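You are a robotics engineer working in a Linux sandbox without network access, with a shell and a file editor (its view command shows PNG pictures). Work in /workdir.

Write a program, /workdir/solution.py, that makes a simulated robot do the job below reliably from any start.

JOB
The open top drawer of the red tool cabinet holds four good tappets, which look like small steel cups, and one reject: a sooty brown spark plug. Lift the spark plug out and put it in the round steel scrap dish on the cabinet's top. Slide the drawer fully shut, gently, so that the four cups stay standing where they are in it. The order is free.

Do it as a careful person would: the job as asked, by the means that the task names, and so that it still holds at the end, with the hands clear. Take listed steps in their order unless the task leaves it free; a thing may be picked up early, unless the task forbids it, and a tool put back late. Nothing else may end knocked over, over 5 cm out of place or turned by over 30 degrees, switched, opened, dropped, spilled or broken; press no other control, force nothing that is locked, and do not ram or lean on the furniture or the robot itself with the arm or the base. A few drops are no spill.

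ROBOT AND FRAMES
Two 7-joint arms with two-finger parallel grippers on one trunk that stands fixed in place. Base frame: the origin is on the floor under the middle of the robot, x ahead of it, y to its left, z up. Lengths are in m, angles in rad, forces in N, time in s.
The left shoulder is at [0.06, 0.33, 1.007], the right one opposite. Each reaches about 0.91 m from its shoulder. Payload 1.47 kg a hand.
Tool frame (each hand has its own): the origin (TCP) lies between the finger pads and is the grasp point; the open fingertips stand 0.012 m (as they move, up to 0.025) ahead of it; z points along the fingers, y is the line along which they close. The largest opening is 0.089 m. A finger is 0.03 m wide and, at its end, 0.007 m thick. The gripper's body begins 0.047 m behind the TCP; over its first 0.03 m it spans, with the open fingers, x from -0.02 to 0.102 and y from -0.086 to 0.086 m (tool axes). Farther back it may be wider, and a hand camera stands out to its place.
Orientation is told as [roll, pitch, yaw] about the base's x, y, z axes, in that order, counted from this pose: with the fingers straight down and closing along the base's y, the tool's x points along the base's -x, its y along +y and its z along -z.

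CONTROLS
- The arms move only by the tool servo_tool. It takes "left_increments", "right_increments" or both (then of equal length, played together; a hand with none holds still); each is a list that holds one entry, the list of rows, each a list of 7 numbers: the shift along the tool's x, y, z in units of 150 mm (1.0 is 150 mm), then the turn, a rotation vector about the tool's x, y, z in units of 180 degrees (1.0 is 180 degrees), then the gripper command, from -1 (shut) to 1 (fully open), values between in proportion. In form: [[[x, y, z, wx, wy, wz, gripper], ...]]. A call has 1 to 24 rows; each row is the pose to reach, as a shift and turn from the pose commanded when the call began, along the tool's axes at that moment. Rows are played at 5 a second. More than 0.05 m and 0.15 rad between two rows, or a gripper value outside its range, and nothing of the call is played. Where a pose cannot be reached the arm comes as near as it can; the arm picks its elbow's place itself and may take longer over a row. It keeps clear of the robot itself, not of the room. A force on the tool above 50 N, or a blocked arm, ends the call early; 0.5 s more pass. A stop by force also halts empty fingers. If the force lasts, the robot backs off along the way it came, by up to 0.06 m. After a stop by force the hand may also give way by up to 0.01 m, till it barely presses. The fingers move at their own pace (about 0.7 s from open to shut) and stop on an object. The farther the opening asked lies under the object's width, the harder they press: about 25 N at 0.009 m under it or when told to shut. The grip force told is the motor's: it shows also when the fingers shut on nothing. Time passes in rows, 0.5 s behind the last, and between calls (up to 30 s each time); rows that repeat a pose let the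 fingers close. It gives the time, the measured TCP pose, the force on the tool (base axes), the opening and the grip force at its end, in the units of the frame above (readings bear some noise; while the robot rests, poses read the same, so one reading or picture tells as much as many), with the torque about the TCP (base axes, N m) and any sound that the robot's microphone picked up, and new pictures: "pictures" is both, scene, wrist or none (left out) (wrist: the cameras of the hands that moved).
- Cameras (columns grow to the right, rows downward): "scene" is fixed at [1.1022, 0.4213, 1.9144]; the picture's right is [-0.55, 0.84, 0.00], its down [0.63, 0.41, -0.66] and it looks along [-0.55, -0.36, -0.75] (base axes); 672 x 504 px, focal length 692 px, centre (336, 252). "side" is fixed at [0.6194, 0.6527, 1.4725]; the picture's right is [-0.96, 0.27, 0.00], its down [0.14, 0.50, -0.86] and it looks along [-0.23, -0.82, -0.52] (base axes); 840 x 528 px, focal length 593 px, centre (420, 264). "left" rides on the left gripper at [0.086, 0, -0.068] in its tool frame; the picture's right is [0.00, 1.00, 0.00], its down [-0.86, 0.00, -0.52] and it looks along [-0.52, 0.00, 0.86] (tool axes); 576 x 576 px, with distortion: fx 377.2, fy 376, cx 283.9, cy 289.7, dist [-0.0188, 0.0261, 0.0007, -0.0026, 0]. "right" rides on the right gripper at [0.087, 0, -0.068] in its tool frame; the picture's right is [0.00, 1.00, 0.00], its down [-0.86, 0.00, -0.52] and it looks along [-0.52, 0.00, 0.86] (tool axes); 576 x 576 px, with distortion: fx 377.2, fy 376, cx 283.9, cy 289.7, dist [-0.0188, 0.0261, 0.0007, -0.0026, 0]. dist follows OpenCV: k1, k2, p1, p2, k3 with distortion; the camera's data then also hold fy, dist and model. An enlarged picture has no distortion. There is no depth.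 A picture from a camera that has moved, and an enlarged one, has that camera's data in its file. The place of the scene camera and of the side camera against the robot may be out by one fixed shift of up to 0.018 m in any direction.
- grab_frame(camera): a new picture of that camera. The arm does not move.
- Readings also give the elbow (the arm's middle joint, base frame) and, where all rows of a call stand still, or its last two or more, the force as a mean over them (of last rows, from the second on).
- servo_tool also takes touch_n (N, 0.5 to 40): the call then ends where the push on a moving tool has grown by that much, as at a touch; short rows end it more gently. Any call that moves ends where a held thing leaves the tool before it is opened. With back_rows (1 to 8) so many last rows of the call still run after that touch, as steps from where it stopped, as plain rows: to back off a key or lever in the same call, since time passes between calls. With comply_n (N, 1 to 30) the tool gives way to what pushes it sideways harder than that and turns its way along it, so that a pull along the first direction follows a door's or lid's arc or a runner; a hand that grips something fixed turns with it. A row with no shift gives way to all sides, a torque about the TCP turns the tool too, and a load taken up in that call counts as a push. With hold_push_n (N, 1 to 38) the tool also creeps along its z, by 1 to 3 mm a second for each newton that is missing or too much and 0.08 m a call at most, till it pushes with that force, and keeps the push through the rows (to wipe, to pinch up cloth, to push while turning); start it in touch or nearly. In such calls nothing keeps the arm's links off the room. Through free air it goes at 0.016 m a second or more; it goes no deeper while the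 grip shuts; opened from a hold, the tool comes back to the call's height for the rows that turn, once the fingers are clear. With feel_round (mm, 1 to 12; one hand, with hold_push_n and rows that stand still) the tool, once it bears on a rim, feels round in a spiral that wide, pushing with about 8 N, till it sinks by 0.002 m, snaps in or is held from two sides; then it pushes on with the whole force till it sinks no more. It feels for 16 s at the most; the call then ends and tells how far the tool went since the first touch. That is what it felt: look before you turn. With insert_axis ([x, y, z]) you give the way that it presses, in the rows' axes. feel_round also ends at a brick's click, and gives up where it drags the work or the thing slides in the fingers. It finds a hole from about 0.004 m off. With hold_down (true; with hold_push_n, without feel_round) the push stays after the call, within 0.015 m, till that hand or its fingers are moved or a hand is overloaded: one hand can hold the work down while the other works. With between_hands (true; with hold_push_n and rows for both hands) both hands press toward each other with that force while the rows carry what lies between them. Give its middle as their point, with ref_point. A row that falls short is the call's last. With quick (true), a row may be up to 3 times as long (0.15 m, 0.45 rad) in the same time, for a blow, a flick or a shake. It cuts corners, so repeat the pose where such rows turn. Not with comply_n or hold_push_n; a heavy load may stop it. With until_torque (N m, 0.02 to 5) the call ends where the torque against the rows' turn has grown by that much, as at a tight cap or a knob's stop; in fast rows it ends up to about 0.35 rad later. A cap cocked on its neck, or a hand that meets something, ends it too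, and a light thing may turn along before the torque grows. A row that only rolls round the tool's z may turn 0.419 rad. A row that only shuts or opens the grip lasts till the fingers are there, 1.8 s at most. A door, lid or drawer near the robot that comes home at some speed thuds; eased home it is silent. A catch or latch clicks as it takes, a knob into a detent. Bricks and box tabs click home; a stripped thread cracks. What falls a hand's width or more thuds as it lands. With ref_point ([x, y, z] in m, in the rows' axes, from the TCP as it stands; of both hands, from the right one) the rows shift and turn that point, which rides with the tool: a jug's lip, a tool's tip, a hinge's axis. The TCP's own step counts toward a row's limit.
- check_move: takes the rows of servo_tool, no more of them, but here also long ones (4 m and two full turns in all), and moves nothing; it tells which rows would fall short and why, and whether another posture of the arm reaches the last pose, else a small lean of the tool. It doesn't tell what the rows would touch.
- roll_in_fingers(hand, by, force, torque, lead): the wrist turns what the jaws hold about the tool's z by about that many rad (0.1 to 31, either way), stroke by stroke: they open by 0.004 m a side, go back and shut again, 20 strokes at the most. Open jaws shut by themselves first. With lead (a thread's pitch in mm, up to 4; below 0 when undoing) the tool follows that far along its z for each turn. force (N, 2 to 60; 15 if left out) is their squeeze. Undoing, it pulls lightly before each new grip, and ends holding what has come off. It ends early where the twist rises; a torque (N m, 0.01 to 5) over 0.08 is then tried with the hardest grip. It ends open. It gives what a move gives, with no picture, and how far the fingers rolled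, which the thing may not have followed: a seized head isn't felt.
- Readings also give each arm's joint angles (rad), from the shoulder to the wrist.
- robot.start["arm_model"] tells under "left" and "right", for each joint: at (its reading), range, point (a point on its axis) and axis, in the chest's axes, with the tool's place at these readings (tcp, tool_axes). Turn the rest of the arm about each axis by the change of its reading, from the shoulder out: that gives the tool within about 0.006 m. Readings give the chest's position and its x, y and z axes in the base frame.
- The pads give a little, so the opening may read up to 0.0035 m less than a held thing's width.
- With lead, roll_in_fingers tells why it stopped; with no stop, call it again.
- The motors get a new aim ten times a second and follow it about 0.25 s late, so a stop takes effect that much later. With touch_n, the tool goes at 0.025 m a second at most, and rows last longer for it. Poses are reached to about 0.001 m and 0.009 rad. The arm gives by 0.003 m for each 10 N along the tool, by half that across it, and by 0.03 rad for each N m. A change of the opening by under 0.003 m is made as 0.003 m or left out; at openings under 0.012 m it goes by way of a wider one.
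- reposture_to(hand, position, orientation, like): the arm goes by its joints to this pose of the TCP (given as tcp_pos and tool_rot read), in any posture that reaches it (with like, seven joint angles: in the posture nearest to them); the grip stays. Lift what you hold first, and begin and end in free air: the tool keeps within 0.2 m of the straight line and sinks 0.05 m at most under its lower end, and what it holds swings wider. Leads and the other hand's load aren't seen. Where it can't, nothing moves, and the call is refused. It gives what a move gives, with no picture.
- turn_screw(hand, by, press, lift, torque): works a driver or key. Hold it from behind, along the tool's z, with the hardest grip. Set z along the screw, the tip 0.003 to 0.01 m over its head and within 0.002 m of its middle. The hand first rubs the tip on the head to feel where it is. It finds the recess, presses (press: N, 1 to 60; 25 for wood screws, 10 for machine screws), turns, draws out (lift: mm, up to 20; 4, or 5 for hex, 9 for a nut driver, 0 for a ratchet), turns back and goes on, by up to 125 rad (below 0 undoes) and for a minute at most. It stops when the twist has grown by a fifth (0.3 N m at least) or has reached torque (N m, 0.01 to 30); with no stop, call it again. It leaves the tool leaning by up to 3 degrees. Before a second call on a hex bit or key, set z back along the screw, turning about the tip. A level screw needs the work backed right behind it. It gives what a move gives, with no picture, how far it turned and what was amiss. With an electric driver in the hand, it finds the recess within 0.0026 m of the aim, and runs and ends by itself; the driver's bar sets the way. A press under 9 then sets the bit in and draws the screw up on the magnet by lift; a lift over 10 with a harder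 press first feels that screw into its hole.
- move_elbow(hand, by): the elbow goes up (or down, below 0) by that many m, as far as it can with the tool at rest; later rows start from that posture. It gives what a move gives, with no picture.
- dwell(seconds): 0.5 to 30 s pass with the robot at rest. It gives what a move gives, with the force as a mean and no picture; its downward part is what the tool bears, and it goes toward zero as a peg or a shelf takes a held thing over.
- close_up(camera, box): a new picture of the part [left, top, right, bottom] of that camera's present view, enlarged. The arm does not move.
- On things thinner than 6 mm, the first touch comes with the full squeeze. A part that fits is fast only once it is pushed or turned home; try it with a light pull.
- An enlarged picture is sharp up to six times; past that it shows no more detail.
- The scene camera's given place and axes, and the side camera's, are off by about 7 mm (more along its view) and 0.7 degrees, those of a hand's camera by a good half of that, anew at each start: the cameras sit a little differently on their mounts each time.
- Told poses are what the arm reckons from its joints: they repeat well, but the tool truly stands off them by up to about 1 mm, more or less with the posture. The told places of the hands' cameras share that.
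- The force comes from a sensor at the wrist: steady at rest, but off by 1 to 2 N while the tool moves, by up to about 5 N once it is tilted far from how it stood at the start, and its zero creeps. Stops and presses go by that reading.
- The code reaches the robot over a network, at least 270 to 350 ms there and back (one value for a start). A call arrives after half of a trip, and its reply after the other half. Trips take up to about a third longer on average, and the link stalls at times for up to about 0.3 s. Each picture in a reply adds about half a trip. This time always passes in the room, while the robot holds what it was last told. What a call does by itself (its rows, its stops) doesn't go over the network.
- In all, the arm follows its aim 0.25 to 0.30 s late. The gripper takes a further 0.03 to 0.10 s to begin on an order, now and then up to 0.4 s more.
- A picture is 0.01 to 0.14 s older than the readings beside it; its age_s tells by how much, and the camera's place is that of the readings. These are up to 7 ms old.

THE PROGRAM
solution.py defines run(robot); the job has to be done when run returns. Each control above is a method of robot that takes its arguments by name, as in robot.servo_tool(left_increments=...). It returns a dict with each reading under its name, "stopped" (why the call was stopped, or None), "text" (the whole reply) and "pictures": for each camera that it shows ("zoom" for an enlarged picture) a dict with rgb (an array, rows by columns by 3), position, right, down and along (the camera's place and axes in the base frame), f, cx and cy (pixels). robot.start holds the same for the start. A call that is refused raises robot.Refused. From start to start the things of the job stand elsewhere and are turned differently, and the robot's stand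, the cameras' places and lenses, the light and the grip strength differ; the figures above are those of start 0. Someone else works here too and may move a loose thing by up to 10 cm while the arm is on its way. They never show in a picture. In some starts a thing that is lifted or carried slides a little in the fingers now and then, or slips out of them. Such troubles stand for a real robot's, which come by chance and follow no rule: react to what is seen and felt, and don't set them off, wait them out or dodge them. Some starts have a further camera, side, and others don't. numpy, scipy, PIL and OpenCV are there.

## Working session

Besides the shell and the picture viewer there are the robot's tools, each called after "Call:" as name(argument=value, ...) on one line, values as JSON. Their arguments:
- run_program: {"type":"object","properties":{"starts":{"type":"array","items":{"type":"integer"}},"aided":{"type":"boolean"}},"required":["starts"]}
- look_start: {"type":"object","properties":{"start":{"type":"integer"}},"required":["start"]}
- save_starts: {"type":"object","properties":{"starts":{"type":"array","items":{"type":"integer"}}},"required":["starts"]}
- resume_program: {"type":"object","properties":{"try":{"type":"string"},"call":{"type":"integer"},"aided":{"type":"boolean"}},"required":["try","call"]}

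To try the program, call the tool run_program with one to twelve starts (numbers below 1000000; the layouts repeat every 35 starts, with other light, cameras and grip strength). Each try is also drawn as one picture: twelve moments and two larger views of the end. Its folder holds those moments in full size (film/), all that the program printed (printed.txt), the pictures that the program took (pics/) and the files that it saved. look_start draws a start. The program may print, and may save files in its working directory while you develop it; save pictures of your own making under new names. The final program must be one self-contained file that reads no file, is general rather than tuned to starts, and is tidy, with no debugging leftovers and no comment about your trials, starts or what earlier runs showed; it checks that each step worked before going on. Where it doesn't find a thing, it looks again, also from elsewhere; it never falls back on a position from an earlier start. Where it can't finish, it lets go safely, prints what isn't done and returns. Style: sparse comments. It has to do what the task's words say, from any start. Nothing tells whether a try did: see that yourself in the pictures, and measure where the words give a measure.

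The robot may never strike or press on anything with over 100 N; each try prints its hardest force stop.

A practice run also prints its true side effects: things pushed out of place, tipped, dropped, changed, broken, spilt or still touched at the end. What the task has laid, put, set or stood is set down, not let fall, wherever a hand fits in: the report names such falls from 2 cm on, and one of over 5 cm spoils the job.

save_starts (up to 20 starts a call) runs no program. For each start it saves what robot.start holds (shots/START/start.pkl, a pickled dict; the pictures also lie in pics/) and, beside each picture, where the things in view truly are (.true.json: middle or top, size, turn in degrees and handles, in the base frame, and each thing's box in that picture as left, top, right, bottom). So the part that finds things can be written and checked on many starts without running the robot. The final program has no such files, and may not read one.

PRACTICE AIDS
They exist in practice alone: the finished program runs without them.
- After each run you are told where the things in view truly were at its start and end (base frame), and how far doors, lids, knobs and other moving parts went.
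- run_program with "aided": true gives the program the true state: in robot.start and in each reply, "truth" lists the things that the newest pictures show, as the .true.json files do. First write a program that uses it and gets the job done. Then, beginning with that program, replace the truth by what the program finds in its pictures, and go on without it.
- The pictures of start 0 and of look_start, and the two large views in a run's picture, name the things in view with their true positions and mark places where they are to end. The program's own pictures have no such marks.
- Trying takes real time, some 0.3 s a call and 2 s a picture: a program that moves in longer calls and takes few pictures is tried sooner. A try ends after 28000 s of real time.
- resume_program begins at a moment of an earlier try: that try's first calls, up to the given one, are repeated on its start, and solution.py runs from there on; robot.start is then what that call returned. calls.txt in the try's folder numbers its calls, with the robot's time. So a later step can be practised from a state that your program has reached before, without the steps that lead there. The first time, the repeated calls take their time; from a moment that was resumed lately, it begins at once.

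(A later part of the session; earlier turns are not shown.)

```bash
cd /workdir && cat src/dbg.py src/stage.py; ls runs/010_start0; cat runs/010_start0/log.txt | cut -c1-220
```

```text
# ---- debug
import traceback as _tb
_run = run
_T = {}
import builtins as _b
_log = []
def print(*a, **k):
    line = ' '.join(map(str, a)); _log.append(line)
    if not line.startswith((' ', '>')): _b.print(line[:300])
def _truth(r):
    t = r.get('truth') if hasattr(r, 'get') else None
    if not t: return
    if isinstance(t, dict): t = [x for v in t.values() for x in (v['things'] if isinstance(v, dict) else v)]
    for x in t: _T[x['name']] = x
class _Spy:
    def __init__(s, robot):
        s._r = robot; s.start = robot.start; s.Refused = robot.Refused; _truth(robot.start)
    def __getattr__(s, name):
        f = getattr(s._r, name)
        def g(**kw):
            r = f(**kw); _truth(r)
            if name == 'servo_tool': s.last = r
            if name == 'check_move':
                if 'fall short' in r['text']: print('   CHECK', r['text'][:400])
            elif name == 'grab_frame':
                print('   frame', kw['camera'], 't', r.get('t'))
            else:
                h = 'left' if 'left_increments' in kw or kw.get('hand') == 'left' else 'right'
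                n = len(kw.get(h + '_increments', [[]])[0])
                snd = [l for l in r['text'].split('\n') if 'sound' in l.lower() or 'heard' in l.lower()]
                print('   %s %s n%d t%.1f p%s F%s w%.4f g%.0f q7 %.2f %s %s' % (name[:5], h[0], n, r['t'], r[h + '_tcp_pos'], r[h + '_contact_force'], r[h + '_gripper_width'], r[h + '_grip_force'], r[h + '_joint angles'][6], r['stopped'] or '', snd or ''))
            return r
        return g
def _stage(r): return r
def _wrap(cls, name, after=None):
    f = getattr(cls, name)
    def g(self, *a, **k):
        if not after: print('>', name, *[x.name for x in a if isinstance(x, Arm)])
        r = f(self, *a, **k)
        if after: after(self, r, *a)
        return r
    setattr(cls, name, g)
def _cab(job, r, *a):
    c = job.cabinet
    if not c: return
    s = '  cab %.4f %.4f %.4f open %.4f cups %s' % (c.x, c.y, c.yaw, c.opening, [np.round(c.local(p), 3).tolist() for p in job.cups])
    d = _T.get('top tool cabinet drawer')
    if d:
        ax = unit(np.array(d['axis'])); o = np.array(d['handles'][0]) - ax * (d['now'] + .032)
        s += ' ERR u %.4f v %.4f yaw %.4f open %.4f' % (*(-np.array(c.local(o))), wrap(c.yaw - np.arctan2(ax[1], ax[0])), c.opening - d['now'])
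    print(s, 'mount', [np.round(x.mount.shift, 4).tolist() for x in job.arms])
def _plug(job, r, *a):
    s = '  plug %s' % (r and '%s %s hd %.1f sc %.2f' % (r.place, np.round(r.middle, 4), np.degrees(np.arctan2(r.axis[1], r.axis[0])), r.score))
    t = _T.get('sooty spark plug')
    if t and r: s += ' ERR %s true yaw %s' % (np.round(r.middle - t['centre'], 4), t['yaw'])
    print(s)
def _dish(job, r, *a):
    s = '  dish %s %s' % (r, job.dish is not None and np.round(job.dish, 4))
    t = _T.get('steel parts dish')
    if t and r: s += ' ERR %s' % np.round(job.dish - t['centre'], 4)[:2]
    print(s)
def _grasp(job, r, *a):
    arm, g = r
    print('  grasp', arm and (arm.name, round(g.cost, 2), g.width, np.round(g.body, 4), 'tilt', np.round(np.degrees(np.linalg.norm(arm.reach.split(g.pose.p, g.pose.R)[0])))))
for _n in ('search_plug', 'pick', 'draw_out', 'deliver', 'lay_on_top', 'let_go', 'slide', 'peer', 'search_dish'): _wrap(Job, _n)
_wrap(Job, 'look', _cab); _wrap(Job, 'survey', _cab); _wrap(Job, 'note_plug', _plug); _wrap(Job, 'note_dish', _dish); _wrap(Job, 'choose_grasp', _grasp)
def _rel(job, r, arm, terrain, g, *a):
    if r and arm.holds():
        q = r[1]; m = q.p + q.R @ (g.body + PLUG_MIDDLE * g.axis)
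        print('  release cost %.1f tilt %.0f tw %.2f fall %.4f off %s' % (r[0], np.degrees(np.linalg.norm(arm.reach.split(q.p, q.R)[0])), arm.reach.split(q.p, q.R)[1], m[2] - DISH_FLOOR_Z - PLUG_R, np.round(m - job.dish, 3)[:2]))
_wrap(Job, 'plan_in_dish', _rel)
_fn = find_nuts
def find_nuts(view, cabinet, dish):
    import pickle; pickle.dump((view.cam, view.position, np.uint8(view.free), cabinet.__dict__, dish), open('nuts.pkl', 'wb'))
    return _fn(view, cabinet, dish)
def run(robot):
    try: _run(_stage(_Spy(robot)))
    except Exception: print(_tb.format_exc()[-290:]); print(' ' + _tb.format_exc())
    finally:
        open('log.txt', 'w').write('\n'.join(_log) + '\n')
        _b.print(' '.join(l.split()[1] for l in _log if l.startswith('>')), '| grasps', sum(l.startswith('  grasp') for l in _log))


def _fresh(spy, job):
    for a in job.arms: job.rise(a); job.park(a)
    st = dict(spy.start); st.update(spy.last)
    st['pictures'] = {n: spy.grab_frame(camera=n)['pictures'][n] for n in spy.start['pictures']}
    spy.start = st
    print('> STAGED')
    return spy

def _stage(spy):
    rng = np.random.default_rng(int(spy.start['pictures']['scene']['rgb'].sum()))
    kind = _KINDS[rng.integers(len(_KINDS))]
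    print('kind', kind)
    if kind in ('in', 'out'):
        job = Job(spy); job.survey(); o = 0.22 - rng.uniform(.04, .1) if kind == 'in' else 0.36
        print('opening', o); job.slide(o)
        return _fresh(spy, job)
    if kind == 'move':
        job = Job(spy); job.survey(); plug = job.search_plug()
        while not job.pick(plug): plug = job.search_plug()
        arm = next(a for a in job.arms if a.holds()); g = arm.grasp; ter = job.terrain()
        for _ in range(999):
            mid = plug.middle + rng.uniform(.04, .1) * level(rng.uniform(0, 7)); Q = turn(UP * rng.uniform(-1.6, 1.6))
            q = Pose(mid + Q @ (g.pose.p - plug.middle) + .003 * UP, Q @ g.pose.R)
            if np.isfinite(arm.reach.cost(q.p, q.R)) and abs(arm.reach.split(q.p, q.R)[1]) < 2.7 and ter.clear([q], np.vstack([arm.points(.034), arm.points()]), TIGHT): break
        print('moved to', np.round(job.cabinet.local(mid), 3), np.round(np.degrees(Rotation.from_matrix(Q).as_rotvec()[2])))
        arm.travel(q.shifted(.15 * UP), ter); arm.ease(q.shifted(.036 * UP)); job.let_go(arm, q, ter)
        return _fresh(spy, job)
    if kind.startswith('drop'):
        play = Arm.play; state = {'done': False}
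        z, frac = rng.uniform(.9, 1.0), rng.uniform(.1, .6)
        def dropping(self, poses, touch=None):
            if not state['done'] and self.holds():
                k = None
                if kind == 'drop_low' and poses[-1].p[2] > z: k = next(k for k, q in enumerate(poses) if q.p[2] > z)
                if kind == 'drop_way' and apart(poses[-1].p, self.pose.p) > .05: k = int(frac * len(poses))
                if k is not None:
                    state['done'] = True; play(self, poses[:k + 1], touch); print('dropped at', self.pose.p)
                    self.opening = .026; play(self, [self.pose] * 3); self.opening = 0; play(self, [self.pose] * 4)
                    return 'staged drop'
            return play(self, poses, touch)
        Arm.play = dropping
    if kind == 'belief':
        deliver, pick = Job.deliver, Job.pick; state = set()
        def d(self, arm):
            if 'd' not in state:
                state.add('d'); self.dish = self.dish + .1 * level(rng.uniform(0, 7)); print('dish belief', self.dish)
            return deliver(self, arm)
        def p(self, plug):
            if 'p' not in state:
                state.add('p'); plug = replace(plug, body=plug.body + rng.uniform(.04, .09) * level(self.cabinet.yaw + rng.uniform(-.6, .6))); print('plug belief', plug.middle)
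            return pick(self, plug)
        Job.deliver, Job.pick = d, p
    return spy
calls.txt
film
film.png
log.txt
nuts.pkl
pics
printed.txt
solution.py
kind in
  dish True [ 0.6659 -0.1088  1.002 ] ERR [-0.0091 -0.0018]
  cab 0.6941 0.0742 2.3527 open 0.2189 cups [[0.098, -0.172], [0.098, -0.091], [0.098, -0.011], [0.097, 0.191]] ERR u -0.0003 v 0.0062 yaw -0.0035 open -0.0011 mount [[-0.004, 0.0033, 0.007], [-0.0013, 0.002, 0.002]]
opening 0.15706690288615027
> slide
   servo r n15 t5.8 p[0.3479, -0.4689, 1.2805] F[0.2, 0.6, -0.4] w0.0888 g0 q7 -2.16  
   servo r n2 t7.5 p[0.3485, -0.469, 1.2377] F[0.5, 0.2, 0.2] w0.0888 g0 q7 -2.12  
   servo l n18 t12.4 p[0.3802, 0.2382, 1.242] F[-0.3, -0.2, -0.1] w0.0888 g0 q7 -0.95  
   servo l n18 t17.3 p[0.4308, 0.2636, 1.2416] F[-0.7, 0.1, 0.0] w0.0888 g0 q7 0.71  
   servo l n18 t22.4 p[0.4825, 0.287, 1.2424] F[-0.2, -0.3, 0.3] w0.0888 g0 q7 2.40  
   servo l n7 t25.0 p[0.4824, 0.2862, 1.0561] F[-0.1, -0.2, 0.1] w0.0888 g0 q7 2.33  
   frame left t None
  cab 0.6991 0.0691 2.3569 open 0.2260 cups [[0.104, -0.087], [0.104, -0.007], [0.106, 0.195], [0.104, -0.172]] ERR u -0.0075 v 0.0062 yaw 0.0007 open 0.0060 mount [[-0.0037, 0.0033, 0.007], [-0.0013, 0.002, 0.002]]
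   servo l n4 t28.1 p[0.4824, 0.2863, 1.0558] F[-0.1, 0.1, 0.1] w0.0000 g20 q7 2.33  
   servo l n11 t34.2 p[0.4811, 0.2858, 0.9348] F[-0.4, -0.1, 0.4] w0.0000 g20 q7 2.28  
   servo l n18 t39.0 p[0.5048, 0.2639, 0.9356] F[-2.9, 2.1, 0.1] w0.0000 g19 q7 2.34  
   servo l n7 t41.8 p[0.5298, 0.2391, 0.9355] F[-3.2, 2.2, 0.1] w0.0000 g19 q7 2.42  
   servo l n15 t46.0 p[0.5508, 0.2185, 0.9357] F[-2.4, 3.1, 0.2] w0.0000 g19 q7 2.47  
   servo l n6 t48.5 p[0.534, 0.2347, 0.9363] F[-0.3, -0.1, 0.0] w0.0000 g21 q7 2.42  
   servo l n11 t54.8 p[0.5336, 0.2349, 1.0629] F[-0.4, 0.3, -0.3] w0.0000 g20 q7 2.45  
   servo l n4 t57.1 p[0.5336, 0.2351, 1.0624] F[-0.4, 0.3, -0.1] w0.0888 g0 q7 2.45  
   frame left t None
  cab 0.6970 0.0713 2.3571 open 0.1533 cups [[0.032, -0.168], [0.032, -0.087], [0.032, -0.007], [0.033, 0.194]] ERR u -0.0044 v 0.0069 yaw 0.0009 open 0.0032 mount [[-0.0037, 0.0031, 0.007], [-0.0013, 0.002, 0.002]]
   servo l n4 t59.6 p[0.5336, 0.2351, 1.0624] F[-0.4, 0.2, -0.1] w0.0888 g0 q7 2.45  
   servo l n7 t62.4 p[0.5331, 0.2354, 1.2377] F[-0.1, 0.0, -0.2] w0.0888 g0 q7 2.52  
   servo l n11 t65.8 p[0.3478, 0.469, 1.2362] F[-0.3, 0.0, 0.1] w0.0888 g0 q7 2.51  
   servo r n4 t67.6 p[0.3485, -0.4689, 1.2375] F[-0.1, -0.1, -0.3] w0.0888 g0 q7 -2.12  
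   frame scene t None
   frame right t None
   frame left t None
   frame side t None
> STAGED
  dish True [ 0.6852 -0.1016  1.002 ] ERR [0.0102 0.0054]
  cab 0.7096 0.0800 2.3502 open 0.1527 cups [[0.033, -0.154], [0.033, -0.075]] ERR u -0.0071 v -0.0083 yaw -0.0060 open 0.0026 mount [[-0.0037, 0.0033, 0.0065], [-0.0007, 0.0, 0.0015]]
> search_plug
   frame left t None
   frame right t None
  cab 0.7096 0.0800 2.3502 open 0.1528 cups [[0.033, -0.154], [0.033, -0.075]] ERR u -0.0071 v -0.0082 yaw -0.0060 open 0.0027 mount [[-0.0037, 0.0033, 0.0065], [-0.0007, 0.0, 0.0015]]
   frame scene t None
   frame side t None
  dish True [ 0.6852 -0.1016  1.002 ] ERR [0.0102 0.0054]
  plug drawer [ 0.6466 -0.0161  0.8475] hd 133.2 sc 0.64 ERR [ 0.0106 -0.0161 -0.0005] true yaw -135.0
> pick
  grasp None
> draw_out
> slide
   servo l n16 t80.1 p[0.6491, 0.1451, 1.2372] F[-0.1, 0.1, 0.8] w0.0888 g0 q7 2.70  
   servo l n1 t81.4 p[0.6468, 0.1419, 1.236] F[0.2, -0.4, 0.3] w0.0888 g0 q7 2.71  
   servo l n7 t84.1 p[0.6479, 0.1438, 1.0538] F[-0.3, -0.1, 0.4] w0.0888 g0 q7 2.70  
   frame left t None
  cab 0.7062 0.0833 2.3580 open 0.1517 cups [[0.031, -0.153], [0.031, -0.073], [0.031, 0.008], [0.031, 0.208]] ERR u -0.0024 v -0.0082 yaw 0.0018 open 0.0016 mount [[-0.0037, 0.0033, 0.006], [-0.0007, 0.0, 0.0015]]
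   servo l n4 t87.1 p[0.6479, 0.1439, 1.0533] F[-0.1, -0.1, 0.1] w0.0000 g18 q7 2.70  
   servo l n10 t93.2 p[0.6449, 0.1455, 0.9326] F[-0.1, -0.1, 0.4] w0.0000 g18 q7 2.71  
   servo l n18 t98.2 p[0.6195, 0.1687, 0.9343] F[0.5, -0.8, 0.2] w0.0000 g19 q7 2.68  
   servo l n20 t103.4 p[0.5509, 0.2368, 0.9343] F[3.0, -2.8, 0.4] w0.0000 g19 q7 2.55  
   servo l n1 t104.6 p[0.5494, 0.2383, 0.9339] F[2.2, -2.9, 1.8] w0.0000 g18 q7 2.54  
   servo l n15 t108.8 p[0.5284, 0.26, 0.9328] F[1.4, -3.9, 0.4] w0.0000 g18 q7 2.50  
   servo l n6 t111.4 p[0.5453, 0.2435, 0.9319] F[0.1, 0.0, 0.3] w0.0000 g18 q7 2.54  
   servo l n11 t117.9 p[0.5457, 0.2448, 1.0619] F[0.0, -0.3, 0.3] w0.0000 g18 q7 2.53  
   servo l n4 t120.2 p[0.5455, 0.2448, 1.0616] F[-0.2, -0.3, 0.2] w0.0888 g0 q7 2.53  
   frame left t None
  cab 0.7083 0.0813 2.3570 open 0.2838 cups [[0.162, -0.153], [0.162, -0.072], [0.163, 0.008], [0.163, 0.209]] ERR u -0.0049 v -0.0082 yaw 0.0008 open 0.0046 mount [[-0.0037, 0.0033, 0.006], [-0.0007, 0.0, 0.0015]]
> search_plug
   frame left t None
   frame right t None
  cab 0.7083 0.0813 2.3575 open 0.2838 cups [[0.162, -0.153], [0.162, -0.073], [0.163, 0.008], [0.163, 0.209]] ERR u -0.0049 v -0.0082 yaw 0.0013 open 0.0046 mount [[-0.0037, 0.0033, 0.006], [-0.001, 0.0, 0.0015]]
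   frame scene t None
   frame side t None
  dish True [ 0.6837 -0.1019  1.002 ] ERR [0.0087 0.0051]
  plug drawer [0.5475 0.0887 0.8475] hd 133.6 sc 0.83 ERR [ 0.0025 -0.0033 -0.0005] true yaw -135.0
> pick
  grasp ('right', np.float64(0.0), np.float64(0.044), array([-0.005 ,  0.    ,  0.0149]), 'tilt', np.float64(0.0))
   servo l n7 t128.6 p[0.5458, 0.2447, 1.2382] F[-0.1, -0.2, -0.1] w0.0888 g0 q7 2.55  
   servo l n11 t132.0 p[0.3473, 0.4689, 1.2366] F[0.3, -0.1, 0.0] w0.0888 g0 q7 2.59  
   servo r n13 t136.2 p[0.4612, -0.1414, 1.2372] F[-0.3, 0.6, 0.0] w0.0888 g0 q7 -0.15  
   servo r n13 t140.1 p[0.543, 0.0928, 1.2379] F[-0.3, 1.1, 0.0] w0.0888 g0 q7 1.58  
   servo r n7 t143.0 p[0.5431, 0.095, 1.0621] F[-0.1, 0.0, -0.2] w0.0888 g0 q7 1.59  
   frame right t None
  cab 0.7096 0.0799 2.3603 open 0.2818 cups [[0.163, -0.07], [0.163, 0.01], [0.163, 0.209], [0.164, -0.153]] ERR u -0.0068 v -0.0082 yaw 0.0041 open 0.0026 mount [[-0.0037, 0.0033, 0.006], [-0.0007, 0.0, 0.0015]]
  plug drawer [0.5434 0.0899 0.8475] hd 135.2 sc 0.84 ERR [-0.0016 -0.0021 -0.0005] true yaw -135.0
  grasp ('right', np.float64(0.0), np.float64(0.044), array([-0.005 ,  0.    ,  0.0149]), 'tilt', np.float64(0.0))
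   servo r n4 t146.3 p[0.5432, 0.0949, 1.0623] F[-0.1, 0.0, -0.3] w0.0444 g0 q7 1.59  
   servo r n1 t147.9 p[0.5383, 0.0943, 1.0617] F[-0.1, 0.1, -0.2] w0.0444 g0 q7 1.57  
   servo r n14 t155.8 p[0.5379, 0.0956, 0.8975] F[-0.1, -0.1, 0.1] w0.0444 g0 q7 1.58  
   frame right t None
  cab 0.7096 0.0799 2.3603 open 0.2818 cups [[0.165, 0.013], [0.164, 0.209], [0.163, -0.07], [0.164, -0.153]] ERR u -0.0068 v -0.0082 yaw 0.0041 open 0.0026 mount [[-0.0037, 0.0033, 0.006], [-0.0007, 0.0, 0.0015]]
  plug drawer [0.5399 0.092  0.8475] hd 135.2 sc 0.79 ERR [-0.0051 -0.     -0.0005] true yaw -135.0
  grasp ('right', np.float64(0.0), np.float64(0.044), array([-0.005 ,  0.    ,  0.0149]), 'tilt', np.float64(0.0))
   servo r n1 t158.6 p[0.5351, 0.0969, 0.8976] F[0.5, -0.1, -0.1] w0.0444 g0 q7 1.59  
   servo r n8 t161.6 p[0.535, 0.0965, 0.8623] F[0.4, -0.2, -0.1] w0.0444 g0 q7 1.61  
   servo r n4 t163.6 p[0.535, 0.0965, 0.8624] F[0.5, -0.2, 0.0] w0.0236 g24 q7 1.61  
> deliver right
  release cost 4.3 tilt 4 tw -1.58 fall 0.0090 off [0. 0.]
   servo r n15 t172.1 p[0.5345, 0.0969, 1.0419] F[0.4, 0.0, -0.4] w0.0236 g25 q7 1.58  
   servo r n11 t175.7 p[0.6716, -0.0672, 1.0418] F[-0.3, 0.4, -0.8] w0.0236 g24 q7 1.64  
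   frame right t None
  cab 0.7073 0.0822 2.3567 open 0.2818 cups [[0.154, 0.212], [0.162, 0.014], [0.16, -0.069], [0.161, -0.153]] ERR u -0.0036 v -0.0082 yaw 0.0005 open 0.0026 mount [[-0.0037, 0.0033, 0.006], [-0.0007, 0.0, 0.0015]]
  dish True [ 0.6742 -0.1066  1.002 ] ERR [-0.0008  0.0004]
  release cost 3.2 tilt 0 tw -0.79 fall 0.0074 off [0. 0.]
> let_go right
   servo r n1 t178.2 p[0.6715, -0.0671, 1.0431] F[-0.1, 0.4, -0.4] w0.0236 g25 q7 1.64  
   servo r n8 t181.2 p[0.6673, -0.1036, 1.0437] F[0.0, -0.2, -0.3] w0.0236 g25 q7 0.84  
   servo r n13 t185.1 p[0.6685, -0.1033, 1.007] F[0.1, 0.5, 1.0] w0.0236 g25 q7 0.87  
   servo r n4 t187.1 p[0.6684, -0.1034, 1.0065] F[-0.3, 0.6, 1.6] w0.0324 g0 q7 0.87  
   servo r n5 t190.7 p[0.6678, -0.1033, 1.0606] F[0.4, 0.1, 0.1] w0.0324 g0 q7 0.85  
   servo r n4 t192.8 p[0.6674, -0.1035, 1.0612] F[0.1, 0.0, -0.2] w0.0888 g0 q7 0.85  
> search_plug
   frame left t None
   frame right t None
  cab 0.7089 0.0820 2.3519 open 0.2809 cups [[0.156, 0.211], [0.161, -0.154], [0.161, -0.073], [0.163, 0.008]] ERR u -0.0048 v -0.0092 yaw -0.0043 open 0.0017 mount [[-0.0037, 0.0033, 0.006], [-0.0007, 0.0, 0.0015]]
   frame scene t None
   frame side t None
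  dish True [ 0.6749 -0.1095  1.002 ] ERR [-0.0001 -0.0025]
  plug dish [ 0.6742 -0.1107  0.9865] hd 152.8 sc 0.74 ERR [-0.0038 -0.0027  0.0025] true yaw -122.0
> slide
   servo r n7 t199.7 p[0.6684, -0.1035, 1.2373] F[-0.8, 0.8, 0.0] w0.0888 g0 q7 0.84  
   servo r n18 t204.5 p[0.3483, -0.4694, 1.2386] F[-0.4, 0.3, 0.1] w0.0888 g0 q7 0.90  
   servo l n7 t207.2 p[0.4543, 0.3383, 1.2367] F[0.0, 0.3, 0.0] w0.0888 g0 q7 2.27  
   servo l n7 t209.9 p[0.454, 0.3398, 1.0553] F[0.1, -0.2, -0.1] w0.0888 g0 q7 2.21  
   frame left t None
  cab 0.7131 0.0778 2.3564 open 0.2891 cups [[0.167, -0.071], [0.167, 0.009], [0.163, 0.21], [0.166, -0.155]] ERR u -0.0108 v -0.0091 yaw 0.0002 open 0.0099 mount [[-0.0037, 0.0033, 0.006], [-0.0007, 0.0, 0.0015]]
   servo l n4 t213.0 p[0.454, 0.3397, 1.0555] F[-0.1, -0.2, 0.0] w0.0000 g20 q7 2.21  
   servo l n10 t219.1 p[0.4508, 0.3396, 0.936] F[0.1, 0.3, -0.3] w0.0000 g19 q7 2.16  
   servo l n18 t224.1 p[0.4742, 0.317, 0.9356] F[-3.5, 2.3, 1.6] w0.0000 g20 q7 2.22  
   servo l n17 t228.8 p[0.5341, 0.2583, 0.9352] F[-2.8, 3.1, -0.4] w0.0000 g20 q7 2.34  
   servo l n17 t233.4 p[0.5946, 0.1969, 0.9353] F[-1.8, 3.8, -0.8] w0.0000 g20 q7 2.50  
   servo l n17 t238.2 p[0.6549, 0.136, 0.9355] F[-1.6, 2.9, -1.2] w0.0000 g20 q7 2.64  
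   servo l n21 t241.9 p[0.6675, 0.1232, 0.9382] F[-0.2, 0.2, 0.0] w0.0000 g19 q7 2.66 stopped in row 12 (left hand): the force on the tool changed by as much as was asked; the commanded pose now lies on the row's line, a
   servo l n6 t244.4 p[0.6495, 0.1409, 0.9376] F[0.3, -0.1, 0.2] w0.0000 g20 q7 2.62  
   servo l n11 t250.7 p[0.6496, 0.1402, 1.0619] F[-0.1, -0.1, 0.4] w0.0000 g20 q7 2.64  
   servo l n4 t253.0 p[0.6496, 0.1402, 1.062] F[0.1, 0.0, 0.3] w0.0888 g0 q7 2.64  
   frame left t None
  cab 0.7183 0.0727 2.3633 open 0.0168 cups [[-0.104, -0.07], [-0.104, 0.01], [-0.106, 0.211], [-0.106, -0.154]] ERR u -0.0187 v -0.0090 yaw 0.0071 open 0.0168 mount [[-0.0037, 0.0033, 0.006], [-0.0007, 0.0, 0.0015]]
> slide
   servo l n1 t255.3 p[0.6491, 0.1411, 1.0621] F[0.4, -0.2, 0.0] w0.0888 g0 q7 2.65  
   servo l n1 t256.8 p[0.6478, 0.1412, 1.0559] F[0.2, 0.0, 0.5] w0.0888 g0 q7 2.65  
   frame left t None
  cab 0.7187 0.0723 2.3587 open 0.0178 cups [[-0.103, -0.071], [-0.103, 0.009], [-0.107, 0.211], [-0.104, -0.154]] ERR u -0.0192 v -0.0091 yaw 0.0025 open 0.0178 mount [[-0.0037, 0.0033, 0.006], [-0.0007, 0.0, 0.0015]]
   servo l n4 t259.6 p[0.6478, 0.1412, 1.0556] F[0.3, -0.1, 0.4] w0.0000 g18 q7 2.66  
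   servo l n10 t265.7 p[0.648, 0.1426, 0.9355] F[0.3, 0.0, 0.4] w0.0000 g18 q7 2.63  
   servo l n18 t270.6 p[0.6677, 0.1226, 0.936] F[-15.2, 9.3, 5.0] w0.0000 g19 q7 2.66  
   servo l n1 t271.8 p[0.6676, 0.1225, 0.9359] F[-30.8, 16.7, 9.7] w0.0000 g19 q7 2.67  
   servo l n16 t273.8 p[0.668, 0.1227, 0.9359] F[-5.0, 2.3, 2.1] w0.0000 g18 q7 2.67 stopped in row 4 (left hand): the force on the tool changed by as much as was asked; the commanded pose now lies on the row's line, as 
   servo l n8 t276.7 p[0.6513, 0.1398, 0.9352] F[0.7, -0.2, 0.1] w0.0000 g18 q7 2.64  
   servo l n11 t283.2 p[0.651, 0.1396, 1.0621] F[0.4, -0.1, 0.3] w0.0000 g18 q7 2.66  
   servo l n4 t285.5 p[0.651, 0.1397, 1.0619] F[0.3, -0.1, 0.3] w0.0888 g0 q7 2.66  
   frame left t None
  cab 0.7178 0.0731 2.3588 open 0.0164 cups [[-0.104, -0.071], [-0.104, 0.009], [-0.108, 0.211], [-0.105, -0.154]] ERR u -0.0180 v -0.0091 yaw 0.0026 open 0.0164 mount [[-0.0037, 0.0033, 0.006], [-0.0007, 0.0, 0.0015]]
> slide
   servo l n1 t287.7 p[0.649, 0.1421, 1.0621] F[0.5, -0.2, 0.4] w0.0888 g0 q7 2.64  
   servo l n1 t289.1 p[0.6485, 0.1424, 1.056] F[0.2, -0.6, -0.1] w0.0888 g0 q7 2.63  
   frame left t None
  cab 0.7186 0.0723 2.3578 open 0.0178 cups [[-0.103, -0.071], [-0.103, 0.009], [-0.107, 0.21], [-0.104, -0.155]] ERR u -0.0191 v -0.0091 yaw 0.0016 open 0.0178 mount [[-0.0037, 0.0033, 0.006], [-0.0007, 0.0, 0.0015]]
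   servo l n4 t292.1 p[0.6486, 0.1423, 1.0552] F[0.7, -0.5, 0.1] w0.0000 g20 q7 2.63  
   servo l n10 t298.2 p[0.648, 0.1416, 0.936] F[0.4, -0.3, 0.6] w0.0000 g20 q7 2.62  
   servo l n17 t302.9 p[0.6682, 0.1233, 0.9361] F[-15.7, 9.1, 5.5] w0.0000 g19 q7 2.65  
   servo l n1 t304.0 p[0.6681, 0.1234, 0.936] F[-28.5, 16.8, 8.9] w0.0000 g19 q7 2.65  
   servo l n16 t306.1 p[0.6691, 0.1239, 0.9356] F[-3.3, 1.4, 1.8] w0.0000 g20 q7 2.65 stopped in row 4 (left hand): the force on the tool changed by as much as was asked; the commanded pose now lies on the row's line, as
   servo l n6 t308.5 p[0.6525, 0.1405, 0.9351] F[0.4, -0.3, 0.3] w0.0000 g21 q7 2.62  
   servo l n11 t314.9 p[0.6519, 0.1405, 1.062] F[0.4, -0.1, 0.1] w0.0000 g20 q7 2.64  
   servo l n4 t317.2 p[0.652, 0.1404, 1.0622] F[0.3, -0.3, 0.2] w0.0888 g0 q7 2.64  
   frame left t None
  cab 0.7164 0.0745 2.3603 open 0.0150 cups [[-0.106, -0.071], [-0.106, 0.009], [-0.109, 0.211], [-0.107, -0.154]] ERR u -0.0161 v -0.0091 yaw 0.0041 open 0.0150 mount [[-0.0037, 0.0033, 0.006], [-0.0007, 0.0, 0.0015]]
> slide
   servo l n1 t319.5 p[0.6486, 0.1419, 1.0623] F[0.4, 0.3, 0.5] w0.0888 g0 q7 2.63  
   servo l n1 t321.0 p[0.6478, 0.1429, 1.0558] F[0.2, -0.3, 0.4] w0.0888 g0 q7 2.63  
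   frame left t None
  cab 0.7068 0.0841 2.3628 open 0.0011 cups [[-0.12, -0.07], [-0.119, 0.01], [-0.122, 0.211], [-0.121, -0.154]] ERR u -0.0025 v -0.0091 yaw 0.0067 open 0.0011 mount [[-0.0037, 0.0033, 0.006], [-0.0007, 0.0, 0.0015]]
   servo l n4 t324.1 p[0.6478, 0.1426, 1.0557] F[0.0, -0.4, 0.4] w0.0000 g17 q7 2.63  
   servo l n10 t330.2 p[0.6488, 0.1423, 0.9359] F[0.3, 0.0, 0.4] w0.0000 g17 q7 2.61  
   servo l n17 t334.9 p[0.6677, 0.1227, 0.9361] F[-15.1, 8.9, 5.7] w0.0000 g18 q7 2.64  
   servo l n1 t336.1 p[0.6679, 0.1229, 0.936] F[-30.4, 16.2, 10.6] w0.0000 g19 q7 2.63  
   servo l n7 t338.4 p[0.6687, 0.1232, 0.9356] F[-3.8, 1.8, 2.2] w0.0000 g19 q7 2.64 stopped in row 4 (left hand): the force on the tool passed its limit at 53 N (the readings are from after the stop); the commanded pose
   servo l n6 t340.8 p[0.6516, 0.1403, 0.9352] F[0.2, -0.4, 0.7] w0.0000 g17 q7 2.62  
   servo l n11 t347.2 p[0.6516, 0.1401, 1.0615] F[0.1, -0.2, 0.6] w0.0000 g17 q7 2.63  
   servo l n4 t349.9 p[0.6515, 0.1397, 1.0622] F[0.2, -0.6, 0.5] w0.0888 g0 q7 2.64  
   frame left t None
  cab 0.7066 0.0842 2.3633 open 0.0008 cups [[-0.12, -0.07], [-0.119, 0.01], [-0.122, 0.211], [-0.121, -0.154]] ERR u -0.0023 v -0.0091 yaw 0.0071 open 0.0008 mount [[-0.0037, 0.0033, 0.006], [-0.0007, 0.0, 0.0015]]
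   servo l n4 t352.1 p[0.6515, 0.1397, 1.0622] F[0.2, -0.6, 0.7] w0.0888 g0 q7 2.64  
   servo l n7 t354.9 p[0.6518, 0.1396, 1.2364] F[-0.1, -0.2, 0.5] w0.0888 g0 q7 2.65  
   servo l n17 t359.7 p[0.3483, 0.4703, 1.2374] F[-0.1, -0.5, 0.5] w0.0888 g0 q7 2.70  
   servo r n4 t361.4 p[0.3487, -0.4689, 1.2384] F[0.4, 0.4, 0.1] w0.0888 g0 q7 0.90  
```

```bash
cd /workdir && ls runs/010_start0/pics | head -80; grep -n "" runs/010_start0/calls.txt | sed -n 1,5p; for s in 7 32; do echo == $s; grep -v "frame\|^  dish\|grasp" runs/010_start$s/log.txt | cut -c1-200 | sed 's/cups .*\]\] //' | tail -n 62; done
```

```text
000_left.json
000_left.png
000_right.json
000_right.png
000_scene.json
000_scene.png
000_side.json
000_side.png
017_left.json
017_left.png
036_left.json
036_left.png
045_scene.json
045_scene.png
046_right.json
046_right.png
047_left.json
047_left.png
048_side.json
048_side.png
049_left.json
049_left.png
050_right.json
050_right.png
051_scene.json
051_scene.png
052_side.json
052_side.png
059_left.json
059_left.png
081_left.json
081_left.png
082_left.json
082_left.png
083_right.json
083_right.png
084_scene.json
084_scene.png
085_side.json
085_side.png
098_right.json
098_right.png
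106_right.json
106_right.png
117_right.json
117_right.png
130_left.json
130_left.png
131_right.json
131_right.png
132_scene.json
132_scene.png
133_side.json
133_side.png
143_left.json
143_left.png
165_left.json
165_left.png
170_left.json
170_left.png
186_left.json
186_left.png
191_left.json
191_left.png
207_left.json
207_left.png
212_left.json
212_left.png
227_left.json
227_left.png
1:1 1.9 s check_move
2:2 5.8 s servo_tool
3:3 6.1 s check_move
4:4 7.5 s servo_tool
5:5 7.9 s check_move
== 7
   servo r n14 t172.3 p[0.5742, 0.0617, 1.0621] F[-0.3, 0.5, 0.0] w0.0888 g0 q7 -0.41  
   servo r n13 t176.2 p[0.573, 0.0619, 1.0616] F[0.3, 0.4, 0.3] w0.0888 g0 q7 -1.84  
  cab 0.7330 0.0390 2.3490 open 0.2703 ERR u -0.0024 v 0.0042 yaw -0.0072 open -0.0093 mount [[-0.0033, 0.006, -0.003], [0.0, 0.
  plug drawer [0.5806 0.0559 0.8475] hd 136.1 sc 0.86 ERR [ 0.0006 -0.0011 -0.0005] true yaw -135.0
   servo r n4 t179.4 p[0.5729, 0.0618, 1.0619] F[0.1, 0.5, 0.3] w0.0435 g0 q7 -1.84  
   servo r n1 t181.0 p[0.5754, 0.0599, 1.0622] F[-0.1, 0.9, 0.5] w0.0435 g0 q7 -1.86  
   servo r n14 t189.1 p[0.5754, 0.0612, 0.8976] F[0.3, 0.2, 0.1] w0.0435 g0 q7 -1.94  
  cab 0.7330 0.0390 2.3490 open 0.2703 ERR u -0.0024 v 0.0042 yaw -0.0072 open -0.0093 mount [[-0.0033, 0.006, -0.003], [0.0, 0.
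  plug drawer [0.5818 0.0542 0.8475] hd 134.6 sc 0.81 ERR [ 0.0018 -0.0028 -0.0005] true yaw -135.0
   servo r n1 t191.4 p[0.5771, 0.0599, 0.897] F[0.3, 0.0, -0.1] w0.0435 g0 q7 -1.94  
   servo r n7 t194.1 p[0.5775, 0.0587, 0.8621] F[0.1, 0.8, 0.2] w0.0435 g0 q7 -1.95  
   servo r n4 t196.2 p[0.5775, 0.0589, 0.8628] F[0.3, 0.3, 1.9] w0.0237 g28 q7 -1.94  
> deliver right
  release cost 4.2 tilt 0 tw 1.82 fall 0.0089 off [0. 0.]
   servo r n15 t204.6 p[0.5778, 0.0592, 1.0425] F[0.2, 0.5, 0.1] w0.0237 g28 q7 -1.86  
   servo r n16 t209.1 p[0.6679, -0.2354, 1.0417] F[-0.1, 0.4, -0.5] w0.0237 g28 q7 -2.07  
  cab 0.7324 0.0384 2.3614 open 0.2703 ERR u -0.0023 v 0.0050 yaw 0.0052 open -0.0093 mount [[-0.0033, 0.006, -0.003], [0.0, 0.
  release cost 2.5 tilt 0 tw 1.04 fall 0.0074 off [0. 0.]
> let_go right
   servo r n1 t211.4 p[0.6681, -0.2355, 1.0427] F[0.3, 0.2, -0.7] w0.0237 g28 q7 -2.07  
   servo r n7 t214.0 p[0.6582, -0.2022, 1.0429] F[0.0, 0.8, -0.7] w0.0237 g28 q7 -1.27  
   servo r n13 t217.9 p[0.6594, -0.2018, 1.0075] F[-0.3, 0.4, 0.7] w0.0237 g28 q7 -1.28  
   servo r n4 t219.8 p[0.6594, -0.202, 1.007] F[-0.3, -0.1, 1.8] w0.0324 g0 q7 -1.28  
   servo r n5 t223.3 p[0.6593, -0.202, 1.0611] F[0.1, 0.0, 0.2] w0.0324 g0 q7 -1.25  
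   servo r n4 t225.4 p[0.6593, -0.2022, 1.0611] F[0.0, 0.3, -0.1] w0.0885 g0 q7 -1.25  
> search_plug
  cab 0.7314 0.0392 2.3638 open 0.2703 ERR u -0.0011 v 0.0052 yaw 0.0076 open -0.0093 mount [[-0.0033, 0.006, -0.003], [0.0, 0.
  plug dish [ 0.6542 -0.207   0.9865] hd 73.9 sc 0.83 ERR [ 0.0012 -0.003   0.0015] true yaw 142.0
> slide
   servo r n7 t231.7 p[0.6599, -0.2027, 1.2365] F[0.7, 0.6, 0.3] w0.0885 g0 q7 -1.20  
   servo r n15 t235.9 p[0.3469, -0.4687, 1.2357] F[0.1, 0.6, 0.0] w0.0885 g0 q7 -0.79  
   servo l n9 t239.0 p[0.4814, 0.286, 1.236] F[0.6, 0.3, -0.2] w0.0888 g0 q7 2.44  
   servo l n7 t241.7 p[0.4814, 0.2854, 1.0551] F[0.1, 0.4, -0.4] w0.0888 g0 q7 2.38  
  cab 0.7204 0.0501 2.3527 open 0.2693 ERR u 0.0144 v 0.0054 yaw -0.0035 open -0.0103 mount [[-0.0033, 0.006, -0.003], [0.0, 0.0
   servo l n4 t244.7 p[0.4815, 0.2854, 1.0554] F[0.1, 0.5, -0.4] w0.0000 g23 q7 2.38  
   servo l n11 t250.8 p[0.4726, 0.2984, 0.9358] F[0.6, 0.3, -0.2] w0.0000 g23 q7 2.29  
   servo l n18 t255.6 p[0.4959, 0.2758, 0.9355] F[-3.0, 2.3, 0.4] w0.0000 g22 q7 2.34  
   servo l n24 t261.7 p[0.5802, 0.1915, 0.9355] F[-2.2, 3.0, -0.2] w0.0000 g23 q7 2.52  
   servo l n24 t267.8 p[0.6619, 0.1095, 0.9355] F[-1.8, 3.8, -0.6] w0.0000 g23 q7 2.68  
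   servo l n22 t273.4 p[0.6912, 0.0767, 0.9375] F[-0.3, 0.5, 0.0] w0.0000 g23 q7 2.71  ['heard: click']
   servo l n1 t274.5 p[0.6905, 0.0789, 0.9351] F[0.3, 0.3, 0.3] w0.0000 g23 q7 2.71  
   servo l n6 t277.0 p[0.6732, 0.0968, 0.9356] F[0.0, 0.2, -0.2] w0.0000 g23 q7 2.68  
   servo l n11 t283.3 p[0.6727, 0.097, 1.0615] F[0.5, 0.4, -0.5] w0.0000 g23 q7 2.70  
   servo l n4 t285.8 p[0.6727, 0.0969, 1.0616] F[0.6, 0.2, -0.4] w0.0888 g0 q7 2.70  
  cab 0.7279 0.0425 2.3523 open 0.0000 ERR u 0.0035 v 0.0047 yaw -0.0039 open 0.0000 mount [[-0.0033, 0.006, -0.003], [0.0, 
> slide
   servo l n1 t288.0 p[0.6711, 0.1, 1.0619] F[0.4, 0.0, -0.4] w0.0888 g0 q7 2.69  
   servo l n1 t289.5 p[0.6701, 0.1003, 1.0559] F[0.3, 0.0, 0.2] w0.0888 g0 q7 2.69  
  cab 0.7278 0.0426 2.3471 open -0.0002 ERR u 0.0035 v 0.0047 yaw -0.0091 open -0.0002 mount [[-0.0033, 0.006, -0.003], [0.0,
   servo l n4 t292.4 p[0.6698, 0.0996, 1.0556] F[0.4, 0.1, 0.0] w0.0000 g23 q7 2.69  
   servo l n10 t298.4 p[0.6709, 0.1011, 0.9359] F[0.2, 0.3, 0.0] w0.0000 g22 q7 2.66  
   servo l n18 t303.3 p[0.6931, 0.0783, 0.9362] F[-7.8, 4.9, 3.5] w0.0000 g22 q7 2.69  
   servo l n1 t304.4 p[0.6931, 0.0784, 0.9361] F[-11.4, 7.8, 4.7] w0.0000 g22 q7 2.69  
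   servo l n5 t306.5 p[0.6931, 0.0786, 0.9359] F[-3.1, 2.3, 1.1] w0.0000 g22 q7 2.69 stopped in row 4 (left hand): the force on the tool changed by as much as was asked; the commanded pose now lies on
   servo l n6 t308.9 p[0.6767, 0.0951, 0.9352] F[0.5, 0.1, -0.3] w0.0000 g22 q7 2.66  
   servo l n11 t315.2 p[0.6757, 0.0956, 1.0618] F[0.4, 0.2, -0.2] w0.0000 g22 q7 2.69  
   servo l n4 t317.5 p[0.6757, 0.0956, 1.0619] F[0.3, 0.2, -0.1] w0.0888 g0 q7 2.69  
  cab 0.7280 0.0424 2.3483 open 0.0000 ERR u 0.0032 v 0.0047 yaw -0.0079 open 0.0000 mount [[-0.0033, 0.006, -0.003], [0.0,
   servo l n4 t319.7 p[0.6757, 0.0956, 1.0619] F[0.4, 0.3, -0.2] w0.0888 g0 q7 2.69  
   servo l n7 t322.4 p[0.6756, 0.0967, 1.2362] F[0.7, 0.4, -0.9] w0.0888 g0 q7 2.69  
   servo l n18 t327.3 p[0.348, 0.4693, 1.2361] F[0.5, 0.2, -0.3] w0.0888 g0 q7 2.71  
   servo r n4 t328.9 p[0.3473, -0.4686, 1.2358] F[-0.1, -0.1, 0.1] w0.0885 g0 q7 -0.79  
== 32
> pick
   servo l n6 t130.6 p[0.606, -0.0317, 1.0616] F[0.3, 0.0, 0.2] w0.0884 g0 q7 -1.87  
  cab 0.6114 0.1202 3.9206 open 0.2688 ERR u 0.0213 v -0.0026 yaw -0.0064 open -0.0208 mount [[-0.0003, 0.0003, -0.003], [0.0003
  plug drawer [ 0.6083 -0.0275  0.8475] hd -135.4 sc 0.87 ERR [ 0.0003  0.0005 -0.0005] true yaw -45.0
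   servo l n4 t133.8 p[0.6058, -0.0315, 1.0623] F[0.2, -0.1, -0.2] w0.0444 g0 q7 -1.87  
   servo l n1 t135.3 p[0.6031, -0.0323, 1.0618] F[0.3, 0.0, -0.1] w0.0444 g0 q7 -1.87  
   servo l n14 t143.2 p[0.6029, -0.0323, 0.8972] F[0.1, -0.1, 0.0] w0.0444 g0 q7 -1.93  
  cab 0.6114 0.1202 3.9206 open 0.2688 ERR u 0.0213 v -0.0026 yaw -0.0064 open -0.0208 mount [[-0.0003, 0.0003, -0.003], [0.0003
  plug drawer [ 0.6098 -0.0261  0.8475] hd -135.4 sc 0.82 ERR [ 0.0018  0.0019 -0.0005] true yaw -45.0
   servo l n1 t145.5 p[0.6052, -0.0307, 0.8975] F[0.2, -0.2, 0.2] w0.0444 g0 q7 -1.93  
   servo l n8 t148.6 p[0.6048, -0.0313, 0.8621] F[0.2, -0.1, -0.1] w0.0444 g0 q7 -1.93  
   servo l n4 t150.7 p[0.6048, -0.0316, 0.8634] F[0.4, -0.5, 1.4] w0.0235 g21 q7 -1.93  
> deliver left
  release cost 7.0 tilt 28 tw -1.56 fall 0.0171 off [0. 0.]
   servo l n16 t159.4 p[0.6045, -0.0309, 1.0476] F[0.3, 0.1, -0.7] w0.0235 g21 q7 -1.87  
   servo l n12 t163.3 p[0.805, 0.1009, 1.0494] F[0.3, 0.1, -1.1] w0.0235 g21 q7 -1.74  
  cab 0.6148 0.1168 3.9176 open 0.2688 ERR u 0.0213 v 0.0023 yaw -0.0094 open -0.0208 mount [[-0.0003, 0.0003, -0.003], [0.0003, 0.
  release cost 4.9 tilt 24 tw -1.83 fall 0.0109 off [-0.018  0.012]
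> let_go left
   servo l n3 t166.3 p[0.7857, 0.0973, 1.0496] F[0.4, -0.1, -1.0] w0.0235 g20 q7 -1.97  
   servo l n1 t167.8 p[0.7855, 0.0971, 1.0453] F[0.3, 0.2, -0.8] w0.0235 g21 q7 -1.99  
   servo l n13 t171.7 p[0.7865, 0.0974, 1.0082] F[0.5, 0.1, -0.5] w0.0235 g21 q7 -2.00  
   servo l n4 t173.6 p[0.7866, 0.0976, 1.0084] F[0.4, 0.1, -0.1] w0.0325 g0 q7 -2.00  
   servo l n5 t177.1 p[0.7867, 0.0986, 1.0615] F[0.7, 0.1, -0.3] w0.0325 g0 q7 -1.96  
   servo l n4 t179.2 p[0.7867, 0.0983, 1.0619] F[0.5, 0.0, -0.2] w0.0887 g0 q7 -1.96  
> search_plug
  cab 0.6148 0.1169 3.9165 open 0.2688 ERR u 0.0213 v 0.0023 yaw -0.0105 open -0.0208 mount [[-0.0003, 0.0003, -0.003], [0.0003, 0.
  plug dish [0.7972 0.0988 0.9865] hd -123.6 sc 0.84 ERR [0.0012 0.0008 0.0005] true yaw -32.0
> slide
   servo l n1 t184.4 p[0.7864, 0.0983, 1.0657] F[0.6, 0.0, -0.3] w0.0887 g0 q7 -1.95  
   servo l n18 t189.3 p[0.3642, -0.1288, 1.0652] F[0.3, 0.1, -0.5] w0.0887 g0 q7 -1.36  
   servo l n1 t190.8 p[0.3656, -0.1274, 1.0562] F[0.3, -0.1, -0.3] w0.0887 g0 q7 -1.35  
  cab 0.6147 0.1168 3.9226 open 0.2688 ERR u 0.0214 v 0.0021 yaw -0.0044 open -0.0208 mount [[-0.0003, 0.0003, -0.003], [0.0003, 0.
   servo l n4 t193.8 p[0.3655, -0.1275, 1.0561] F[0.3, 0.0, -0.1] w0.0000 g18 q7 -1.35  
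   servo l n11 t200.0 p[0.3654, -0.1294, 0.9349] F[0.3, -0.2, -0.3] w0.0000 g17 q7 -1.33  
   servo l n18 t204.9 p[0.3884, -0.107, 0.9367] F[-1.6, -3.5, -0.4] w0.0000 g17 q7 -1.39  
   servo l n1 t206.1 p[0.3899, -0.1055, 0.9368] F[-2.6, -2.5, 1.1] w0.0000 g17 q7 -1.39  
   servo l n24 t212.3 p[0.4751, -0.0209, 0.9369] F[-2.3, -2.0, 1.3] w0.0000 g17 q7 -1.61  
   servo l n23 t218.2 p[0.5546, 0.0585, 0.9351] F[-1.4, -3.1, 1.1] w0.0000 g15 q7 -1.84  
   servo l n22 t223.9 p[0.5866, 0.0899, 0.9354] F[0.0, -0.2, -0.2] w0.0000 g17 q7 -1.94  ['heard: click']
   servo l n1 t225.0 p[0.5858, 0.0878, 0.9355] F[0.0, -0.2, -0.3] w0.0000 g17 q7 -1.93  
   servo l n6 t227.5 p[0.5674, 0.0704, 0.9365] F[0.2, -0.1, -0.4] w0.0000 g17 q7 -1.87  
   servo l n11 t234.0 p[0.5671, 0.0706, 1.0614] F[0.5, -0.1, -0.4] w0.0000 g17 q7 -1.90  
   servo l n4 t236.3 p[0.5671, 0.0707, 1.0611] F[0.3, -0.2, -0.3] w0.0887 g0 q7 -1.90  
  cab 0.6147 0.1168 3.9226 open 0.0000 ERR u 0.0210 v 0.0029 yaw -0.0044 open 0.0000 mount [[-0.0003, 0.0003, -0.003], [0.0003,
> slide
trying again: no hand reaches the drawer
   servo l n4 t238.8 p[0.5671, 0.0707, 1.0611] F[0.2, -0.3, -0.3] w0.0887 g0 q7 -1.90  
   servo r n4 t240.7 p[0.3479, -0.4698, 1.2375] F[-0.2, 0.2, 0.3] w0.0887 g0 q7 -2.25  
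> slide
trying again: no hand reaches the drawer
   servo l n4 t242.5 p[0.5671, 0.0707, 1.0611] F[0.2, -0.2, -0.5] w0.0887 g0 q7 -1.90  
   servo r n4 t244.2 p[0.3479, -0.4698, 1.2375] F[0.0, 0.1, 0.5] w0.0887 g0 q7 -2.25  
> slide
trying again: no hand reaches the drawer
   servo l n4 t246.2 p[0.5671, 0.0707, 1.0611] F[0.1, -0.1, -0.3] w0.0887 g0 q7 -1.90  
   servo r n4 t247.9 p[0.3479, -0.4698, 1.2375] F[0.0, 0.1, 0.5] w0.0887 g0 q7 -2.25  
not done: shutting the drawer (it stays about 0.000 m open)
   servo l n4 t249.7 p[0.5671, 0.0707, 1.0611] F[0.4, -0.2, -0.4] w0.0887 g0 q7 -1.90  
   servo l n7 t252.4 p[0.5675, 0.0706, 1.2377] F[0.4, -0.4, -0.3] w0.0887 g0 q7 -1.96  
   servo l n17 t257.2 p[0.3477, 0.4691, 1.2358] F[0.1, -0.2, -0.3] w0.0887 g0 q7 -1.49  
   servo r n4 t258.9 p[0.3479, -0.4698, 1.2375] F[0.5, -0.2, 0.7] w0.0887 g0 q7 -2.25  
```

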